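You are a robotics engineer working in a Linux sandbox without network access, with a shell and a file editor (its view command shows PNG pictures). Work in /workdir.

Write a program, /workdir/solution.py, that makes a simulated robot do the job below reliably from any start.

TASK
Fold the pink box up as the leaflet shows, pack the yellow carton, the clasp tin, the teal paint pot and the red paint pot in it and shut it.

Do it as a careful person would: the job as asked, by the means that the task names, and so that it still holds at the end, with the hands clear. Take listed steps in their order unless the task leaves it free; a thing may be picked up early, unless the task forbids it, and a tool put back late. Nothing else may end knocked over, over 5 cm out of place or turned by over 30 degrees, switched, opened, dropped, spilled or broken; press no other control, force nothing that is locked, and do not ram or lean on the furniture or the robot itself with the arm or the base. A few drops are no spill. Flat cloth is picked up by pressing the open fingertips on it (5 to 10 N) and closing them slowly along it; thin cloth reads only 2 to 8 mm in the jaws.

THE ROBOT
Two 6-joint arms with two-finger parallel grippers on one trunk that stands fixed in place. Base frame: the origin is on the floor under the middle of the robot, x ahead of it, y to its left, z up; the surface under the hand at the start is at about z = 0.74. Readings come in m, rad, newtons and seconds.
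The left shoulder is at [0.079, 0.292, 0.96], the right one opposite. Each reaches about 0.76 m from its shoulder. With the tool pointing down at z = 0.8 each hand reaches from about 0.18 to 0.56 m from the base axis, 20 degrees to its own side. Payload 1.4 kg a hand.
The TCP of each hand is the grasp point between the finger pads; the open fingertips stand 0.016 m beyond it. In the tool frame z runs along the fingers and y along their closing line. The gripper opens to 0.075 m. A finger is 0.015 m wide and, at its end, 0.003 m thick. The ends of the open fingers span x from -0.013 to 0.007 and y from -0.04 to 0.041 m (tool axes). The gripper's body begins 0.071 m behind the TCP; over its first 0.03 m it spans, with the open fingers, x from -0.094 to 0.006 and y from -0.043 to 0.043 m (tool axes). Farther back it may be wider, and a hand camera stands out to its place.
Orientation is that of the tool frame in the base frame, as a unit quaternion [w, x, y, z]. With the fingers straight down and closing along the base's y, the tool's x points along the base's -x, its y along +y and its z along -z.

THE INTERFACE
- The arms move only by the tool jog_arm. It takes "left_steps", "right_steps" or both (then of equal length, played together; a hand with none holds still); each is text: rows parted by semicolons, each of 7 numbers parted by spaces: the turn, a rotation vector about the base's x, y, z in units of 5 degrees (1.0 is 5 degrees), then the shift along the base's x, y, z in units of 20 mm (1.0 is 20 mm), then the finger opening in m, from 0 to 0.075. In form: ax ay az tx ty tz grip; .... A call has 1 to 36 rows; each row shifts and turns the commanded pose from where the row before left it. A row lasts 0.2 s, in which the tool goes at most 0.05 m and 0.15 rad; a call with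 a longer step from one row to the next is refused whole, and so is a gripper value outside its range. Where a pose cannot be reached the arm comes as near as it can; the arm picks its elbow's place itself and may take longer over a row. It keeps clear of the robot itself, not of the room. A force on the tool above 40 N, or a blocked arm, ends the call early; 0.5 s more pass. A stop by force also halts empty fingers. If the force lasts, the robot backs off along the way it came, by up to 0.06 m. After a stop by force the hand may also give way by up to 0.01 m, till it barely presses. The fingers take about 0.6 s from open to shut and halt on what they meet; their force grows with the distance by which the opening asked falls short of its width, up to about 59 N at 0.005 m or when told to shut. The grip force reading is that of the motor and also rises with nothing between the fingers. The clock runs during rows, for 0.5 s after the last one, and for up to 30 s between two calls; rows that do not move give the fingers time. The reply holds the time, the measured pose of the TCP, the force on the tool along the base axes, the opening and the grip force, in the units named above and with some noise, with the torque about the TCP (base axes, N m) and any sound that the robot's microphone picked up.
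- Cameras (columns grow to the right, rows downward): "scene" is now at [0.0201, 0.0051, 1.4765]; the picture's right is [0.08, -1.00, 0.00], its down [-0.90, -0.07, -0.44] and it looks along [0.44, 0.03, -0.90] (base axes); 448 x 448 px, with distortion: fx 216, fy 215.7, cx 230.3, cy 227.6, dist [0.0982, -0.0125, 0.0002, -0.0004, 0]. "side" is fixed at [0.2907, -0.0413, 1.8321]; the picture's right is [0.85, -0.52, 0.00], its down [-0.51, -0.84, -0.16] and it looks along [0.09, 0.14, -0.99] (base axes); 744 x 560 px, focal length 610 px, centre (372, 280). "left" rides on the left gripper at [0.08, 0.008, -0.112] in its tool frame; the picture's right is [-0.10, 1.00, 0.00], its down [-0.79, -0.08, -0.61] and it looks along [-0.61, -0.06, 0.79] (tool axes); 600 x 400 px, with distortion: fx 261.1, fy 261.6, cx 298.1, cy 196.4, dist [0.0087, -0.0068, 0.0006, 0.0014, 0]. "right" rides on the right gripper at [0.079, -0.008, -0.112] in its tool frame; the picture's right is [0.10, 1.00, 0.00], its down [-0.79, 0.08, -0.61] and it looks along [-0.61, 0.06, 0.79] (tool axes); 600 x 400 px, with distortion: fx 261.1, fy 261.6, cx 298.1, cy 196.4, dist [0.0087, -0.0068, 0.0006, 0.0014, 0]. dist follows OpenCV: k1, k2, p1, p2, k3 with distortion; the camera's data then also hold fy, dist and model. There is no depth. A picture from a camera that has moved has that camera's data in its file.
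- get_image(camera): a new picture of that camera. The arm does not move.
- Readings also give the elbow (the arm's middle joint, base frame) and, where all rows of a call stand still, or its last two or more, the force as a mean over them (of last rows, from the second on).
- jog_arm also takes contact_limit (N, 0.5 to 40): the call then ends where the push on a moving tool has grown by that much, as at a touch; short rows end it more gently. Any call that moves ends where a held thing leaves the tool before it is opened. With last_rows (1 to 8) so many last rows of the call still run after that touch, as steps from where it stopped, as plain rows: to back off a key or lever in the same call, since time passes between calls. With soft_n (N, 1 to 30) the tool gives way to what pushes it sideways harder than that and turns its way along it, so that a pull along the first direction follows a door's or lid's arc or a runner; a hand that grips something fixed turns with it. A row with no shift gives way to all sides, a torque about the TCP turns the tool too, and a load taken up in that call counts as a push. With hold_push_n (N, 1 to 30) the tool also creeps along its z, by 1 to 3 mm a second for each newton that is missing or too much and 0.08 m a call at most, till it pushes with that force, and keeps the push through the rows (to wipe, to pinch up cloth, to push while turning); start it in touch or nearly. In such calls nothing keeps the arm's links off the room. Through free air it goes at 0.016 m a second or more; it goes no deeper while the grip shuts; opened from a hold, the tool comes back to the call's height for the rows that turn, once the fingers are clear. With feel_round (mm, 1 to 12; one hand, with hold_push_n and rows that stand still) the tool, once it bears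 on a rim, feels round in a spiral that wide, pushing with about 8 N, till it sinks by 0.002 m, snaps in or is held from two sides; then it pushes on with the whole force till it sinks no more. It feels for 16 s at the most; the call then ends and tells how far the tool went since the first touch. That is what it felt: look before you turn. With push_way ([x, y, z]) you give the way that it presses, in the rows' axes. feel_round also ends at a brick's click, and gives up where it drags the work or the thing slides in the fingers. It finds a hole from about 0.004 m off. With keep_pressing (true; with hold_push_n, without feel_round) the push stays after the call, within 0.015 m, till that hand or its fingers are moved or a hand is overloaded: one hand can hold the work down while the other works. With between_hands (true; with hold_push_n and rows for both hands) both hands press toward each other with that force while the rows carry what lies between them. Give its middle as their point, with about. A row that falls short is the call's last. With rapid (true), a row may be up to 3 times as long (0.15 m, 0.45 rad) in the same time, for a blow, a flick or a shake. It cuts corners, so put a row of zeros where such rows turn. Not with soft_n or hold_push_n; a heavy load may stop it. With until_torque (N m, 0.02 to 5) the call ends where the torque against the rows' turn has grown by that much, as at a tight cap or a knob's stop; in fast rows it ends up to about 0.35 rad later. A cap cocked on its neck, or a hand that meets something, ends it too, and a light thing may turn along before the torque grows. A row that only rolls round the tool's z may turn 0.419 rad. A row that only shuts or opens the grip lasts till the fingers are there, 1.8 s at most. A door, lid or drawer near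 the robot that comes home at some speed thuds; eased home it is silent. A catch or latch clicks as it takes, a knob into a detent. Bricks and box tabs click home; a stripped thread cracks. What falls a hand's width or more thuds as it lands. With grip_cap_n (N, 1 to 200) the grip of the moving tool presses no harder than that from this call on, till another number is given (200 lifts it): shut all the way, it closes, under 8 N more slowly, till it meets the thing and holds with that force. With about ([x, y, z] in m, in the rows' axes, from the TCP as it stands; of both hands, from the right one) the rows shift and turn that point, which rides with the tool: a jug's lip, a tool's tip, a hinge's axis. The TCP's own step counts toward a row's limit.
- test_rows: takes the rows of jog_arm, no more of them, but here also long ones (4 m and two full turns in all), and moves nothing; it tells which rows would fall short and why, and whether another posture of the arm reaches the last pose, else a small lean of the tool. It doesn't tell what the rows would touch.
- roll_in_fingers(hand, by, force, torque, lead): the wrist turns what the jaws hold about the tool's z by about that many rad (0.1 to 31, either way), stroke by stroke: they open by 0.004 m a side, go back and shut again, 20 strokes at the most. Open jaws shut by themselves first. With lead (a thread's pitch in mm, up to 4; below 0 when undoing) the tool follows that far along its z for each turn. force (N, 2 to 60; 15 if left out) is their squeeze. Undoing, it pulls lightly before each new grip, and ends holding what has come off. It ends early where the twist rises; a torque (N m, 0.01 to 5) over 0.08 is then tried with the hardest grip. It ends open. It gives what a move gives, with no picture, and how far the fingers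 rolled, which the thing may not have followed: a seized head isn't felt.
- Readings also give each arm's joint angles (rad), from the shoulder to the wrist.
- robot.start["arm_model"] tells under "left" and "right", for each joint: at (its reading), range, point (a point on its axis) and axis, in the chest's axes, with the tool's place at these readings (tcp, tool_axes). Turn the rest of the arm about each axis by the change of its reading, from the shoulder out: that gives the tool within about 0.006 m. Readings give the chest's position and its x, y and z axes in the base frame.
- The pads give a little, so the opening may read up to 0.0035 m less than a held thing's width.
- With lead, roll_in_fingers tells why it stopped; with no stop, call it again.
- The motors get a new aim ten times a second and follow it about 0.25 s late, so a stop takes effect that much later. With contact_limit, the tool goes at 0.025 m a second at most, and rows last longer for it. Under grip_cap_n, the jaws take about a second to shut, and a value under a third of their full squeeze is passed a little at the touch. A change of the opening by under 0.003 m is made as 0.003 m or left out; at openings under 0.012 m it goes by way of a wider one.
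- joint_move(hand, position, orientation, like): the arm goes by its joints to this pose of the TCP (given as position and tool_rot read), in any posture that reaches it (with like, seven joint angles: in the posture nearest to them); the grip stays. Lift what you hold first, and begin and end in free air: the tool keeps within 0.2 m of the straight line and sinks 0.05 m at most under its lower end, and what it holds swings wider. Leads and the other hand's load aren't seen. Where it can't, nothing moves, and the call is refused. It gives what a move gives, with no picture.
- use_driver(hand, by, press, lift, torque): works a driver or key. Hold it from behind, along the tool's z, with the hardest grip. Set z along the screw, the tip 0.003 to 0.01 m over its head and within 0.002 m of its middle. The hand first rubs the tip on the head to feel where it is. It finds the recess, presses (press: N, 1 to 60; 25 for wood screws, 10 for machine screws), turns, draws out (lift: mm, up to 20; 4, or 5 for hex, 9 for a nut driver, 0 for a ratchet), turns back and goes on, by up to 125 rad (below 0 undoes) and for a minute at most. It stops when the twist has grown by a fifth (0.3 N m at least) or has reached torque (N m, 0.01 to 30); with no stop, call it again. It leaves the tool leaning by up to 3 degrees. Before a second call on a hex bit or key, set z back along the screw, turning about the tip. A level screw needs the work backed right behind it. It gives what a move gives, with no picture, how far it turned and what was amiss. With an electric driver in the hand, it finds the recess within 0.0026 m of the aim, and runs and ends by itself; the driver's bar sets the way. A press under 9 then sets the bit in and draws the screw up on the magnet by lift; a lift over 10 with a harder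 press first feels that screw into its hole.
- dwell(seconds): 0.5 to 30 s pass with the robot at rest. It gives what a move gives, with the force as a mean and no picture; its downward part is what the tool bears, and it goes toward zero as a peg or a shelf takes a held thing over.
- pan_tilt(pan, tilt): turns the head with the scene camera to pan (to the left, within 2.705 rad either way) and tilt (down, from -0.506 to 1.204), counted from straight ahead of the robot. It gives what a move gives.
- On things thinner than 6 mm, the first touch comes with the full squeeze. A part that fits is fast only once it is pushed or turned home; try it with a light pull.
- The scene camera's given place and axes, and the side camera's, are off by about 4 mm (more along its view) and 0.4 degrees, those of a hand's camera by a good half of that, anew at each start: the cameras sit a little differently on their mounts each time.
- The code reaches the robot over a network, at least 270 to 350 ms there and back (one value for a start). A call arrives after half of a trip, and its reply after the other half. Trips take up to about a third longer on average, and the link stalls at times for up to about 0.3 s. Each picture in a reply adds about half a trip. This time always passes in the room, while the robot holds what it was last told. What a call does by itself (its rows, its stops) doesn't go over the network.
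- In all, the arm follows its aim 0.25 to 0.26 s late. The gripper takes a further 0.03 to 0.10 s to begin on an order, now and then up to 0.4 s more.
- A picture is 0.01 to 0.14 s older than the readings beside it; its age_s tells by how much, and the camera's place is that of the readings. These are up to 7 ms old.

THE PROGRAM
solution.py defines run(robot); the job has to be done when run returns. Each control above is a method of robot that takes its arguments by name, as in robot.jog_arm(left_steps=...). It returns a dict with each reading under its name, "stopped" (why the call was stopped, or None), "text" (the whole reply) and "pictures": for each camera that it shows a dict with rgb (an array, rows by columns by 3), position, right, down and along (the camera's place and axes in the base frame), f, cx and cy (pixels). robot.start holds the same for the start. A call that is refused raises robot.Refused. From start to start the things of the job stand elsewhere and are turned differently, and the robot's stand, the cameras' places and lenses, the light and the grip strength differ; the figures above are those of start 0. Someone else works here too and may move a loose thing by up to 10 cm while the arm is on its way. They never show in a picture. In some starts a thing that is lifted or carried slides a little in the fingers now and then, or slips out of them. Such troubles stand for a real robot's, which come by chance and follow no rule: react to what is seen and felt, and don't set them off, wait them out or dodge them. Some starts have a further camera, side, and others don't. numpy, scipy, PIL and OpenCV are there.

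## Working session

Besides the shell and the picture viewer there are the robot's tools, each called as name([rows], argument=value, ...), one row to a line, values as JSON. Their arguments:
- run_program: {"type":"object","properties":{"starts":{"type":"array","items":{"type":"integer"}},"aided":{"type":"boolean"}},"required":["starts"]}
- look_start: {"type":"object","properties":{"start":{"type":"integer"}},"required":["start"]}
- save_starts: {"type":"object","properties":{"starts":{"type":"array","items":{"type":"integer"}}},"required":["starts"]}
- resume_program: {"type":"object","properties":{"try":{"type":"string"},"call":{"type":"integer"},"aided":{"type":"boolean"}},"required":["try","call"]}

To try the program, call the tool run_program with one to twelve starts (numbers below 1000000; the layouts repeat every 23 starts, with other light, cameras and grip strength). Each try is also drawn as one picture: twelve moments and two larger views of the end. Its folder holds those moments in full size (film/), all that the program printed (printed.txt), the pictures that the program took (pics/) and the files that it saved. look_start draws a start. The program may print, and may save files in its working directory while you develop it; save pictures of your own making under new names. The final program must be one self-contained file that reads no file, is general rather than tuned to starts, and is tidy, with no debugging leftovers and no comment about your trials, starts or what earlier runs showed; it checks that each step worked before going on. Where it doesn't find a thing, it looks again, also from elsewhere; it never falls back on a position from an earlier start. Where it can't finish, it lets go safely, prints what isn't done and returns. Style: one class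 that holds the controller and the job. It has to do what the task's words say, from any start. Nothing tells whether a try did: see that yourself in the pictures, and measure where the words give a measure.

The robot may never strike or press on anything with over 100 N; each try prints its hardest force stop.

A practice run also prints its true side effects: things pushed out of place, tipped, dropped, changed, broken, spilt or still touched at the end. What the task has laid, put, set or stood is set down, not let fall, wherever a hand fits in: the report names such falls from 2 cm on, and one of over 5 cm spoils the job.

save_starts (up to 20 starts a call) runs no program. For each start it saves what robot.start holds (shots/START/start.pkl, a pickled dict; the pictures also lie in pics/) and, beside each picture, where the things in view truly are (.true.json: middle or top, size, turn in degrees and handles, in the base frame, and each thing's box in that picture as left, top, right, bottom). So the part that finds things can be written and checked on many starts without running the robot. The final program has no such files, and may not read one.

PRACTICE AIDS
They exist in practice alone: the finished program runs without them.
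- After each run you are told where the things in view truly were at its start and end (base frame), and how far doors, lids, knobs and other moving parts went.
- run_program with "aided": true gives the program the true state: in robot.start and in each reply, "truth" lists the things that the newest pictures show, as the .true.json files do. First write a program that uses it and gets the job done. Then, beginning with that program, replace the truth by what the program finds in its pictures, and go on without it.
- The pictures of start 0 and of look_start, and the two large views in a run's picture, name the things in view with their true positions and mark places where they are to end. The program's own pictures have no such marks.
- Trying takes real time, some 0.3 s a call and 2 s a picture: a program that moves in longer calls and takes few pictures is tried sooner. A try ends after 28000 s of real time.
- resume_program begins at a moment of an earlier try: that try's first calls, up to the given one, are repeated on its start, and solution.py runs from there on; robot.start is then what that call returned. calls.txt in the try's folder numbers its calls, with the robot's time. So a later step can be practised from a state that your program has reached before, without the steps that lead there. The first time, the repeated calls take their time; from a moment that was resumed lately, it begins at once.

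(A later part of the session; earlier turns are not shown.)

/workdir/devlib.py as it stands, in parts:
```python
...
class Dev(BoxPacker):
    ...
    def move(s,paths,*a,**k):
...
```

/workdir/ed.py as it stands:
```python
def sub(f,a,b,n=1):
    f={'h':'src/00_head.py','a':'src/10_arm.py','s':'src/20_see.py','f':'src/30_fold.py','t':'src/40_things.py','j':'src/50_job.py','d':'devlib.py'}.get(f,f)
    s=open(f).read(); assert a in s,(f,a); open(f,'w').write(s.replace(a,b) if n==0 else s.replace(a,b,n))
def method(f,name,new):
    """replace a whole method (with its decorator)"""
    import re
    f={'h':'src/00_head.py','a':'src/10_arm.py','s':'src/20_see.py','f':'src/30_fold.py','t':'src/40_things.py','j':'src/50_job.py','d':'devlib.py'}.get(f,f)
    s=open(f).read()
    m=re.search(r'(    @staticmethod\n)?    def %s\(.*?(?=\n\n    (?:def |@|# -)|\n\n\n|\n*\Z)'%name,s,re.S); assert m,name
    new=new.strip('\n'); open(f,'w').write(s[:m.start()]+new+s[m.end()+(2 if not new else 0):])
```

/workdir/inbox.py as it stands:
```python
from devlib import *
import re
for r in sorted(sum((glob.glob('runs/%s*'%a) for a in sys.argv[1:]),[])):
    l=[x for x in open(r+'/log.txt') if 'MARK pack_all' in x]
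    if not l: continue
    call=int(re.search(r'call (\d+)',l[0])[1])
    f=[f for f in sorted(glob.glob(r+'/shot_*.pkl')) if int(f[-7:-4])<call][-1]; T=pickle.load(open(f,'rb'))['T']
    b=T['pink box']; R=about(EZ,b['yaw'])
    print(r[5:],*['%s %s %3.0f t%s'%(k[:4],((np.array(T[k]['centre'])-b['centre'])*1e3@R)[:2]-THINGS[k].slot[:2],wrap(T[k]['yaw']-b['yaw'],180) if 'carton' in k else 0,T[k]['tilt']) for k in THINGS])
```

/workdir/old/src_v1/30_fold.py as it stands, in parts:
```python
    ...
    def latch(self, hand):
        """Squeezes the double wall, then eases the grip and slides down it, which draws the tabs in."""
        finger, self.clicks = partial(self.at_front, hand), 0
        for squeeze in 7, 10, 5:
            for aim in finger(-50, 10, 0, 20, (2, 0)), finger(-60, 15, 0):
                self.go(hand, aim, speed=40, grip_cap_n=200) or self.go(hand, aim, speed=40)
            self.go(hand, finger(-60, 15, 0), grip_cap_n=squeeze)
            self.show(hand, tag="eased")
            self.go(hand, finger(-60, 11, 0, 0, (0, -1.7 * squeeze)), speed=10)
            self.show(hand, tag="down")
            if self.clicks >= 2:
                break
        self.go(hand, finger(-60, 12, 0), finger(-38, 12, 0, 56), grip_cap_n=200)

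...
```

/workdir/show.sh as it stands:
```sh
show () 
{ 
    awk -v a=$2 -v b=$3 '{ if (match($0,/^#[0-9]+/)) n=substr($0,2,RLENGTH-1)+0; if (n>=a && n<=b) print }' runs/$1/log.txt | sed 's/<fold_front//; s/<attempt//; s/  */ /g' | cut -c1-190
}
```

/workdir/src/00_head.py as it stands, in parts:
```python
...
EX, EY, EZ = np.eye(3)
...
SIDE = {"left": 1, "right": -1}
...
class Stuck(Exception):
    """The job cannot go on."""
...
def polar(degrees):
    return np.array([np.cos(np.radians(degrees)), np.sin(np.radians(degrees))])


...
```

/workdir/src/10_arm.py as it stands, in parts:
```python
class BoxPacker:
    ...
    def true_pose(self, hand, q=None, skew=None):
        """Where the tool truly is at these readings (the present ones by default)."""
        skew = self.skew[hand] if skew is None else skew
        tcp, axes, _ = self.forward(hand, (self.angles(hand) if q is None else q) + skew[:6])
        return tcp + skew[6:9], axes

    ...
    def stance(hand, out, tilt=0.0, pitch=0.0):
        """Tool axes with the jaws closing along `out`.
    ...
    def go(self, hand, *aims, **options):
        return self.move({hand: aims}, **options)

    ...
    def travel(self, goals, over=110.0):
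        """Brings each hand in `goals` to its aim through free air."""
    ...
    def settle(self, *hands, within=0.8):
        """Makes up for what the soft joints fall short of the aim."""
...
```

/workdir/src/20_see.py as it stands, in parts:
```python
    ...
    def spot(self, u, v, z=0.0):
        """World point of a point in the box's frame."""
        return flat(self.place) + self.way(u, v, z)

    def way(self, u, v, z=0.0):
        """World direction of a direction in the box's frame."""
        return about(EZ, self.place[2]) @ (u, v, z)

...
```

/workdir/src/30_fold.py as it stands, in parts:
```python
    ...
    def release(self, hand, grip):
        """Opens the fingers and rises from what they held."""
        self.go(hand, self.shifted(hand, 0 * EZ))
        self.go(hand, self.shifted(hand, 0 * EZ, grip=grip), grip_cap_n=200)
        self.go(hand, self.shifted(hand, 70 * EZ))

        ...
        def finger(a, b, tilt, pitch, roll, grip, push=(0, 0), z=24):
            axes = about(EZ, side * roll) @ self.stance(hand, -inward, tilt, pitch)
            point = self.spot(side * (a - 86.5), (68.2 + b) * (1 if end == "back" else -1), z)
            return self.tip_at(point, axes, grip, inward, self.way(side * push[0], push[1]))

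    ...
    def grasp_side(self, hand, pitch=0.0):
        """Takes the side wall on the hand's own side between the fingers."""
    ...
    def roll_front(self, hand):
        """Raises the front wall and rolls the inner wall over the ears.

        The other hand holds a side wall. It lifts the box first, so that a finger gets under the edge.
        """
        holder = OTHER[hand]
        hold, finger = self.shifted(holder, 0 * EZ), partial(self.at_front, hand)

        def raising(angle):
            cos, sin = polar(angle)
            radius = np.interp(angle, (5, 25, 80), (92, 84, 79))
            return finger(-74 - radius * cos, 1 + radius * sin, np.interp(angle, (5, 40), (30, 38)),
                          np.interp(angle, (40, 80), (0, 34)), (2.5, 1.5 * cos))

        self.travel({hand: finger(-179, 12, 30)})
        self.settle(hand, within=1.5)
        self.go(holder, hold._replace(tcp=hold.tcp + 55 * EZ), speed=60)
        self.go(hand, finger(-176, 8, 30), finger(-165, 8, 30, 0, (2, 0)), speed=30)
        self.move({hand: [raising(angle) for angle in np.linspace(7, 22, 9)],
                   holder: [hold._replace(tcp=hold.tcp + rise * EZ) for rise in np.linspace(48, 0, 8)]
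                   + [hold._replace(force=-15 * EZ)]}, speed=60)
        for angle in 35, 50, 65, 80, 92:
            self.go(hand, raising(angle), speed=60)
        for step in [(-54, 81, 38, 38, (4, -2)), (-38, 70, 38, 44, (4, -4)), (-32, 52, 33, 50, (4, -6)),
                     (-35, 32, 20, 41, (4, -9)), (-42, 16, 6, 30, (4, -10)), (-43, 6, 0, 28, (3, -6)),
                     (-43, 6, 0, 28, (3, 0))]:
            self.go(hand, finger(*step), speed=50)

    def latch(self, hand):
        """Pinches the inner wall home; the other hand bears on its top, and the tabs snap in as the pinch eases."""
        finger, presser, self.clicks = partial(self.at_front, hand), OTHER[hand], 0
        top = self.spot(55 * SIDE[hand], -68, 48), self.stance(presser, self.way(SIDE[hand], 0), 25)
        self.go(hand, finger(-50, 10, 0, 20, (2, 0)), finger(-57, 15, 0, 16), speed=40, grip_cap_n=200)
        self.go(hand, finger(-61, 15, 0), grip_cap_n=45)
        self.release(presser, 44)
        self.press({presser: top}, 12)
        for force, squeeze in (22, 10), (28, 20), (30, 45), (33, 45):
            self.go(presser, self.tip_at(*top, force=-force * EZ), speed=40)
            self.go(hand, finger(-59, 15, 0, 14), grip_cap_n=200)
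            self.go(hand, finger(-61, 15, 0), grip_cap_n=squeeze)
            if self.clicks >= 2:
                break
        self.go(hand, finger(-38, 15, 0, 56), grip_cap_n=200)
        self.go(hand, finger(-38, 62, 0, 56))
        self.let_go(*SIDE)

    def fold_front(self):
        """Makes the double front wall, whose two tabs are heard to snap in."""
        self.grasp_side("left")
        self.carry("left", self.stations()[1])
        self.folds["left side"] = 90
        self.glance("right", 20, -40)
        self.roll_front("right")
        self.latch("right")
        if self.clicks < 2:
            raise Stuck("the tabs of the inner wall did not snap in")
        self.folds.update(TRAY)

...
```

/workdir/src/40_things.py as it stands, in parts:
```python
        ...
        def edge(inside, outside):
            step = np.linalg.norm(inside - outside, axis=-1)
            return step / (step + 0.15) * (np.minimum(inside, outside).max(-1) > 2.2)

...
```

```bash
cd /workdir; . ./show.sh; for r in 068_start76 068_start81 068_start88 068_start87; do echo $r; grep -a " latch<\| press<latch\|click" runs/$r/log.txt | sed 's/<fold_front//; s/<attempt//; s/  */ /g; s/ | [0-9]* [-0-9]* / | /; s/ t[0-9]* / /; s/latch//' | awk '/ l tip|click/ {print} / r tip/ && /WT=|IW=/ {print "    " $0}' | cut -c1-100 | head -9; done;  show 068_start84 224 230 | cut -c1-190
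```

```text
068_start76
    #260  r tip [ 39.7 -61.6 11.1] err [ 1.5 3.3 -3.8] F [ 1 7 -5] w17 LS=92 RS=88 FW=89 WT=76 IW=94
    #261  r tip [ 39. -63.7 12. ] err [ 1. -2.5 -3. ] F [ 1 1 -3] w8 WT=70 IW=110 | 5 y-44 t2
#266 press< l tip [-55.1 -69.3 47.7] err [-0.1 -1.2 -0.3] F [-5 1 17] w0 | 6 y-44 t3
#267  l tip [-60.1 -69.3 42.1] err [-4.8 -1.2 -5.7] F [-3 0 23] w0 | 5 y-44 t3
    #268  r tip [ 39.8 -65.4 12.9] err [ 1.6 0.5 -2.1] F [ 0 0 -1] w15 IW=108 | 2 y-45 t0
#270  l tip [-61.7 -69.7 40.4] err [-6.3 -1.6 -7.5] F [ 1 0 21] w0 | 1 y-45 t0
#273  l tip [-62.5 -69.2 39.2] err [-7.1 -1.3 -8.7] F [-1 0 23] w0 | 1 y-45 t0
    #275  r tip [ 38.4 -65. 13.7] err [ 0.5 -3.8 -1.3] F [1 4 0] w9 IW=110 | 1 y-46 t0
#276  l tip [-62.6 -68.8 39.3] err [-7.3 -0.9 -8.5] F [ 5 1 21] w0 | 1 y-46 t0
068_start81
    #257  r tip [ 41. -61.1 13.3] err [ 2.9 3.6 -1.7] F [-1 0 -3] w17 LS=92 RS=88 FW=89 WT=78 IW=90 
    #258  r tip [ 41.1 -64.3 14.7] err [ 3.1 -3.2 -0.3] F [-1 -5 -2] w9 WT=70 IW=110 | 5 y-45 t3
#264 press< l tip [-57.8 -67.2 46.9] err [-2.7 0.8 -1.1] F [-4 -1 18] w0 | 5 y-45 t3
#265  l tip [-62.4 -68.4 43.1] err [-7.1 -0.4 -4.7] F [ 0 0 22] w0 | 5 y-45 t3
    #266  r tip [ 41.1 -66.6 14.2] err [ 3. -0.6 -0.7] F [ 0 5 -2] w14 IW=108 | 1 y-46 t0
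#268  l tip [-64.3 -66.1 40.4] err [-8.9 1.8 -7.4] F [ 3 0 22] w0 | 1 y-46 t0
#271  l tip [-65. -66.2 39.4] err [-9.6 1.7 -8.4] F [ 3 -1 22] w0 | 1 y-46 t0
#274  l tip [-66.3 -65.7 37.9] err [-10.9 2.2 -9.9] F [ 1 -1 21] w0 | 2 y-46 t0
 >> #275 heard: click, click
068_start88
    #222  r tip [ 42.5 -57.9 12.6] err [ 4.3 6.7 -2.3] F [-1 0 -3] w17 LS=92 FW=89 WT=80 IW=86 | 4 y
    #223  r tip [ 41.7 -60. 13.1] err [ 3.7 0.9 -1.9] F [-2 -5 1] w9 RS=88 WT=70 IW=110 | 4 y-45 t2
#229 press< l tip [-55.7 -67.5 47.2] err [-0.6 0.5 -0.8] F [ 0 0 15] w0 | 4 y-45 t2
#230  l tip [-60.2 -67.4 43.3] err [-5. 0.6 -4.6] F [-2 0 22] w0 | 4 y-45 t2
    #233  r tip [ 39.6 -61.5 13.3] err [ 1.7 -0.5 -1.7] F [3 0 0] w9 LS=88 WT=74 | 2 y-46 t0
#234  l tip [-60.5 -66. 38.3] err [-5.2 1.7 -9.5] F [ 4 -1 22] w0 | 2 y-46 t0
 >> #235 heard: click, click
    #235  r tip [ 39.4 -63.7 13.6] err [ 1.3 2.2 -1.4] F [ 2 5 -2] w14 WT=83 IW=96 | 2 y-46 t0
    #237  r tip [ 38.6 -67.5 12.5] err [ 0.6 -1.4 -2.5] F [ 0 3 -2] w56 WT=85 IW=94 | 2 y-46 t0
068_start87
    #240  r tip [ 38.3 -65.2 13.3] err [ 0.4 -3.9 -1.7] F [2 6 0] w9 WT=70 IW=110 | 5 y-44 t2
#247 press< l tip [-55. -66.9 47.7] err [ 0. 1.2 -0.3] F [ 0 0 12] w0 | 6 y-44 t3
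#248  l tip [-58. -67.5 45.1] err [-2.7 0.6 -2.8] F [-3 0 22] w0 | 6 y-44 t3
 >> #249 heard: click, click
    #249  r tip [ 41.2 -64.5 14.6] err [ 3. 1.4 -0.4] F [ 0 -2 -1] w14 LS=89 WT=82 IW=97 | 2 y-45 t0
#224 t416 roll_front r tip [ 24.4 -145. 39.4] err [2.4 7.5 6.2] F [-1 -1 -4] w0 l tip [-83.9 24.8 13. ] err [ 1.6 4.6 -1. ] F [-1 3 16] w2 LS=90 | 425 40 1 y-44 t0
#225 t417 roll_front r tip [ 26.2 -130.4 57.8] err [ 2.7 11. 8.7] F [ 1 2 -1] w0 | 425 40 1 y-44 t0
#226 t419 roll_front r tip [ 28.9 -119.7 69.6] err [2.7 9.6 8.2] F [-1 0 -2] w9 | 425 40 1 y-44 t0
#227 t420 roll_front r tip [ 31.9 -106. 74.8] err [2.5 9.8 7. ] F [-1 -3 2] w21 | 425 40 1 y-44 t0
#228 t422 roll_front r tip [ 34.4 -92.5 75.9] err [1.4 8.2 7.2] F [-2 -5 2] w34 | 425 40 1 y-44 t0
#229 t423 roll_front r tip [ 37.7 -77.6 76.7] err [1.7 6.6 6.9] F [-2 -4 1] w34 | 425 40 1 y-44 t0
#230 t424 roll_front r tip [ 40.2 -61.5 76. ] err [2.2 7. 6.3] F [-1 -3 1] w38 | 425 40 1 y-44 t0
```

```bash
cd /workdir; cat > /tmp/e.py <<'EOF'
from ed import *
sub('f','''        self.travel({hand: finger(-179, 12, 30)})
        self.settle(hand, within=1.5)
        self.go(holder, hold._replace(tcp=hold.tcp + 55 * EZ), speed=60)
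        self.go(hand, finger(-176, 8, 30), finger(-165, 8, 30, 0, (2, 0)), speed=30)
        self.move({hand: [raising(angle) for angle in np.linspace(7, 22, 9)],
                   holder: [hold._replace(tcp=hold.tcp + rise * EZ) for rise in np.linspace(48, 0, 8)]
                   + [hold._replace(force=-15 * EZ)]}, speed=60)
        for angle in 35, 50, 65, 80, 92:
            self.go(hand, raising(angle), speed=60)
''','''        for push in 3, 4, 5:
            self.travel({hand: finger(-179, 12, 30)})
            self.settle(hand, within=1.5)
            self.go(holder, hold._replace(tcp=hold.tcp + 62 * EZ), speed=60)
            self.go(hand, finger(-176, 6, 30), finger(-163, 6, 30, 0, (push, 0)), speed=30)
            self.move({hand: [raising(angle, push) for angle in np.linspace(6, 22, 9)],
                       holder: [hold._replace(tcp=hold.tcp + rise * EZ) for rise in np.linspace(54, 0, 8)]
                       + [hold._replace(force=-15 * EZ)]}, speed=60)
            self.go(hand, raising(35), speed=60)
            if (self.true_pose(hand)[0] - self.aim[hand].tcp) @ self.way(0, 1, 1) < 8:
                break
        else:
            raise Stuck("the front wall could not be lifted")
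        for angle in 50, 65, 80, 92:
            self.go(hand, raising(angle), speed=60)
''')
sub('f','''        def raising(angle):
            cos, sin = polar(angle)
            radius''','''        def raising(angle, push=2.5):
            cos, sin = polar(angle)
            radius''')
sub('f','(0, 34)), (2.5, 1.5 * cos))','(0, 34)), (push, 1.5 * cos))')
sub('f','''        The other hand holds a side wall. It lifts the box first, so that a finger gets under the edge.
''','''        The other hand holds a side wall. It lifts the box first, so that a finger gets under the edge.
        A finger that has lost the edge runs ahead of its aim.
''')
sub('f','top = self.spot(55 * SIDE[hand], -68, 48), self.stance(presser, self.way(SIDE[hand], 0), 25)','top = self.spot(70 * SIDE[hand], -68, 48), self.stance(presser, self.way(SIDE[hand], 0), 15, 12)')
sub('f','finger(-57, 15, 0, 16)','finger(-57, 11, 0, 16)')
sub('f','finger(-61, 15, 0)','finger(-61, 11, 0)',0)
sub('f','finger(-59, 15, 0, 14)','finger(-59, 11, 0, 14)')
sub('f','finger(-38, 15, 0, 56)','finger(-38, 12, 0, 56)')
sub('f','(22, 10), (28, 20), (30, 45), (33, 45)','(26, 10), (31, 20), (34, 45), (34, 10)')
sub('f','''        """Makes the double front wall, whose two tabs are heard to snap in."""
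        self.grasp_side("left")
''','''        """Makes the double front wall, whose two tabs are heard to snap in.

        The side that is not held is set upright first, or its ear would stand in the way.
        """
        self.grasp_side("right")
        self.release("right", 44)
        self.grasp_side("left")
''')
EOF
PYTHONPATH=/workdir python /tmp/e.py; . ./show.sh; grep -a "LOOK\|showing" runs/068_start74/log.txt | tail -5 | cut -c1-250; show 068_start74 442 470 | sed 's/<close//; s/ | [0-9]* [-0-9]* / | /' | cut -c1-200; python inbox.py 068 | head -3
```

```text
   LOOK #440 share 0.78 [ 400.5  107.  -180.2] err [ 4.5  6.  -0.2] 
   LOOK #472 share 0.76 [ 401.5  105.7 -179.8] err [5.5 5.7 0.2] BW 89/11 LID 90/32
   LOOK #472 share 0.85 [ 400.8  104.7 -179.6] err [4.8 4.7 0.4] BW 12/11 LID 29/32
   LOOK #499 share 0.75 [ 403.2  104.7 -180.1] err [ 7.2  4.7 -0.1] BW 88/11 LID 90/31
   LOOK #499 share 0.84 [ 402.4  103.9 -179.9] err [6.4 3.9 0.1] BW 13/11 LID 28/31
#442 t868 travel<park<swing_lid r tip [143.2 391.1 261.8] err [-0.6 3.6 -3.1] F [-2 -1 2] w0 | 1 y-180 t0
#443 t871 travel<press<swing_lid l tip [ 0.7 -69.5 54.2] err [ 0.7 -3.5 -3.7] F [1 1 2] w0 r tip [ 2.2 295.3 8.4] err [ 2.2 3.6 -1.5] F [ 3 -1 2] w0 | 1 y-180 t0
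#444 t873 travel<press<swing_lid l tip [ -0.3 -65.2 58.8] err [-0.2 0.8 0.8] F [1 1 1] w0 r tip [ 1.9 294.5 10.5] err [2. 2.8 0.6] F [ 1 -1 3] w0 | 1 y-180 t0
#445 t874 settle<press<swing_lid r tip [ -0.1 292.9 8.6] err [-0.1 1.3 -1.4] F [ 3 -1 2] w0 | 1 y-180 t0
#446 t875 settle<press<swing_lid r tip [ 1.1 290.5 9. ] err [ 1. -1.1 -1. ] F [-1 0 -1] w0 | 1 y-180 t0
#447 t876 settle<press<swing_lid r tip [ 0.4 291.8 9.9] err [ 0.4 0.2 -0.1] F [-3 1 -3] w0 | 1 y-180 t0
#448 t878 press<swing_lid l tip [ -0.2 -68. 44.5] err [-0.1 -1.8 -3.2] F [2 2 8] w0 | 1 y-180 t0
#449 t886 swing_lid r tip [ 3.8 12.1 78.4] err [ 3.9 -1.6 0.1] F [5 5 0] w0 | 1 y-180 t0
#450 t888 swing_lid r tip [ 3.6 44.8 49.7] err [ 3.7 2.9 -4. ] F [0 1 2] w74 | 1 y-180 t0
#451 t889 settle<swing_lid r tip [ 1.6 42.8 51.7] err [ 1.6 1.2 -2.2] F [4 2 1] w74 | 1 y-180 t0
#452 t890 settle<swing_lid r tip [ 0. 42. 53.2] err [ 0.1 0.4 -0.7] F [ 2 2 -1] w74 | 1 y-180 t0
#453 t893 swing_lid l tip [ 1.4 -115.1 88.8] err [1.3 0.9 0.8] F [-4 -2 -2] w0 | 1 y-180 t0
#454 t895 tuck_flap l tip [ -1.2 -48.7 125.6] err [-1.1 2.5 2.4] F [-3 -1 -1] w30 LID=32 | 1 y-180 t0
#455 t896 settle<tuck_flap l tip [ -0.4 -51.2 123.8] err [-0.4 -0. 0.7] F [-2 -1 0] w30 | 1 y-180 t0
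#456 t898 both<tuck_flap l tip [ 3. -52.1 93.1] err [2.8 1.9 1.4] F [ 0 -1 2] w30 r tip [ 0.8 39.5 55.4] err [ 0.7 -1.9 1.4] F [ 1 0 -1] w74 | 1 y-180 t0
#457 t900 both<tuck_flap l tip [ 4. -33.2 91.3] err [3.8 8.5 7.5] F [-1 -1 0] w30 r tip [-2. 31.2 61.5] err [-2. -9. 8.1] F [3 3 1] w74 | 1 y-180 t0
#458 t901 settle<tuck_flap l tip [ 1.3 -37.2 88.3] err [1.1 4.6 4.6] F [4 1 2] w30 r tip [ 0.3 37.6 54.9] err [ 0.3 -3.1 1.9] F [-2 0 0] w74 | 1 y-180 t0
#459 t902 settle<tuck_flap l tip [ 0.5 -41. 83.8] err [0.4 1. 0.4] F [3 2 2] w30 r tip [ 0.5 41.4 52. ] err [ 0.5 0.5 -0.9] F [3 1 1] w74 | 1 y-180 t0
#460 t904 both<tuck_flap l tip [ 0.3 -46.8 62.5] err [0.4 1.2 0.4] F [0 1 2] w30 r tip [-0.6 35.8 49. ] err [-0.6 -2. 1.2] F [2 3 1] w74 | 1 y-180 t0
#461 t907 tuck_flap r tip [ 4.1 51.7 33.7] err [ 4. 14.9 -7.6] F [4 4 1] w74 l tip [ -0. -93.8 67.8] err [ 0. -10.2 -7.8] F [ 0 1 -2] w30 | 1 y-180 t0
 TROUBLE #461 Stuck('something keeps the lid from coming down') ['attempt', 'close', 'tuck_flap']
#462 t908 release<withdraw l tip [ -0.2 -94. 67.8] err [-0.1 -0.2 -0. ] F [ 0 0 -2] w30 | 1 y-180 t0
#463 t909 release<withdraw l tip [ 0.1 -93.4 69.2] err [0.2 0.4 1.4] F [ 1 0 -1] w50 | 1 y-180 t0
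#464 t911 release<withdraw l tip [ 0.1 -92.9 137. ] err [ 0.1 0.9 -0.8] F [ 1 2 -2] w50 | 1 y-180 t0
#465 t912 release<withdraw r tip [ 4. 51.6 33.7] err [0. 0. 0.] F [3 2 2] w74 | 1 y-180 t0
#466 t913 release<withdraw r tip [ 4. 51.6 33.6] err [-0. -0. -0.1] F [3 2 0] w74 | 1 y-180 t0
#467 t914 release<withdraw r tip [ 5.2 52.9 99.2] err [ 1. 1.2 -4.5] F [ 2 1 -3] w74 | 1 y-180 t0
#468 t917 travel<park<withdraw l tip [ 146.7 -171.7 266.1] err [1.2 0.8 1.1] F [-2 0 2] w50 | 1 y-180 t0
#469 t921 travel<park<withdraw r tip [145.2 389.5 263.7] err [ 1.4 1.9 -1.2] F [-2 -1 3] w74 | 1 y-180 t0
#470 t925 travel<glance<look r tip [ 73.4 -6.3 163.3] err [ 0.1 2. -3.7] F [-5 -8 2] w0 | 1 y-180 t0
068_start74 yell [-2. -1.]   0 t0 clas [-3.  1.]   0 t0 teal [-4. -4.]   0 t0 red  [-2. -2.]   0 t0
068_start76 yell [ 2. -1.]   1 t0 clas [-3. -3.]   0 t0 teal [-4. -1.]   0 t0 red  [-5.  1.]   0 t0
068_start79 yell [-1.3 -1.5]   0 t0 clas [-3.3 -0.8]   0 t0 teal [-1.5  0.4]   0 t0 red  [-1.5  0.5]   0 t0
```

```bash
cd /workdir && wc -l src/*.py && cat src/50_job.py && cat stub.py && cat show.sh
```

```text
  143 src/00_head.py
  243 src/10_arm.py
  372 src/20_see.py
  469 src/30_fold.py
  357 src/40_things.py
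   86 src/50_job.py
 1670 total

    # ------------------------------------------------------------------ the job

    def survey(self):
        """Finds the blank and the things, and calibrates the hands on the blank."""
        for pan in 0, -0.3, 0.3:
            if self.find_box(self.overview(pan)) and self.calibrate():
                break
        else:
            raise Stuck("the blank cannot be seen")
        picture = self.overview()
        self.table = self.bare_table(picture)
        if not self.find_things(picture):
            self.seek_things()
        self.last = dict(self.things)
        self.table = self.bridged(self.bare_table(picture), 36)
        self.choose_lane()

    def showing(self, picture):
        """How clearly a picture shows each thing at its place in the box."""
        self.things = {name: self.slot(name) for name in THINGS}
        return {name: self.match(picture, name, place, 13, 1.3)[1] for name, place in self.things.items()}

    def pack_all(self):
        """Packs the things; those that then do not show in the box are looked for on the table."""
        self.seek_things()
        for _ in range(3):
            for name in THINGS:
                if name not in self.packed:
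                    self.pack(name)
            self.packed = {name: self.slot(name) for name, score in self.showing(self.look(0, 30)).items() if score > 0.3}
            if len(self.packed) < len(THINGS):
                self.find_things(self.overview())
                places = {name: self.things.get(name, self.slot(name)) for name in THINGS}
                self.packed = {name: place for name, place in places.items() if self.inside(place)}
            if len(self.packed) == len(THINGS):
                return
        raise Stuck("the things would not stay in the box")

    def close(self):
        """Shuts the lid; it stays down by itself only with its flap inside the front wall."""
        if self.folds["back wall"] > 30:
            self.look(0, 0, "back wall", "lid", guesses=(SHUT, AJAR))
        self.folds.update(AJAR)
        self.swing_lid("right")
        self.tuck_flap("left")
        picture = self.look(0, 0, "back wall", "lid", guesses=(SHUT, AJAR))
        self.note("showing", self.showing(picture))
        if self.folds["back wall"] + self.folds["lid"] < 170 or np.mean(list(self.showing(picture).values())) > 0.45:
            raise Stuck("the lid did not stay shut")

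    def steps(self):
        return {"finding the blank and the things": self.survey, "clearing the way": self.clear_the_way,
                "laying the blank straight": self.lay_blank, "raising the side walls": self.fold_sides,
                "turning the ears in": self.fold_ears, "making the front wall": self.fold_front,
                "folding the wings": self.fold_wings, "folding the flap": self.fold_flap,
                "packing the things": self.pack_all, "shutting the lid": self.close}

    def withdraw(self):
        """Lets go of everything and takes the hands out of the way."""
        for hand in SIDE:
            with suppress(Stuck, self.robot.Refused):
                self.sync(hand)
                self.release(hand, min(75.0, self.opening(hand) + 20))
        for hand in SIDE:
            with suppress(Stuck, self.robot.Refused):
                self.park(hand)

    def attempt(self, step):
        """Does a step, and begins it afresh if it gets stuck; tells whether it was done."""
        for _ in range(3):
            try:
                step()
                return True
            except (Stuck, self.robot.Refused) as trouble:
                print("Trouble:", trouble)
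                self.withdraw()
        return False

    def work(self):
        left = list(itertools.dropwhile(lambda step: self.attempt(step[1]), self.steps().items()))
        self.withdraw()
        print("Not done: " + ", ".join(name for name, _ in left) if left else "The box is folded, packed and shut.")

    def note(self, *words):
        pass
import sys; sys.path.insert(0,'/workdir')
from devlib import *
def run(robot):
    play(robot)
show () 
{ 
    awk -v a=$2 -v b=$3 '{ if (match($0,/^#[0-9]+/)) n=substr($0,2,RLENGTH-1)+0; if (n>=a && n<=b) print }' runs/$1/log.txt | sed 's/<fold_front//; s/<attempt//; s/  */ /g' | cut -c1-190
}
```

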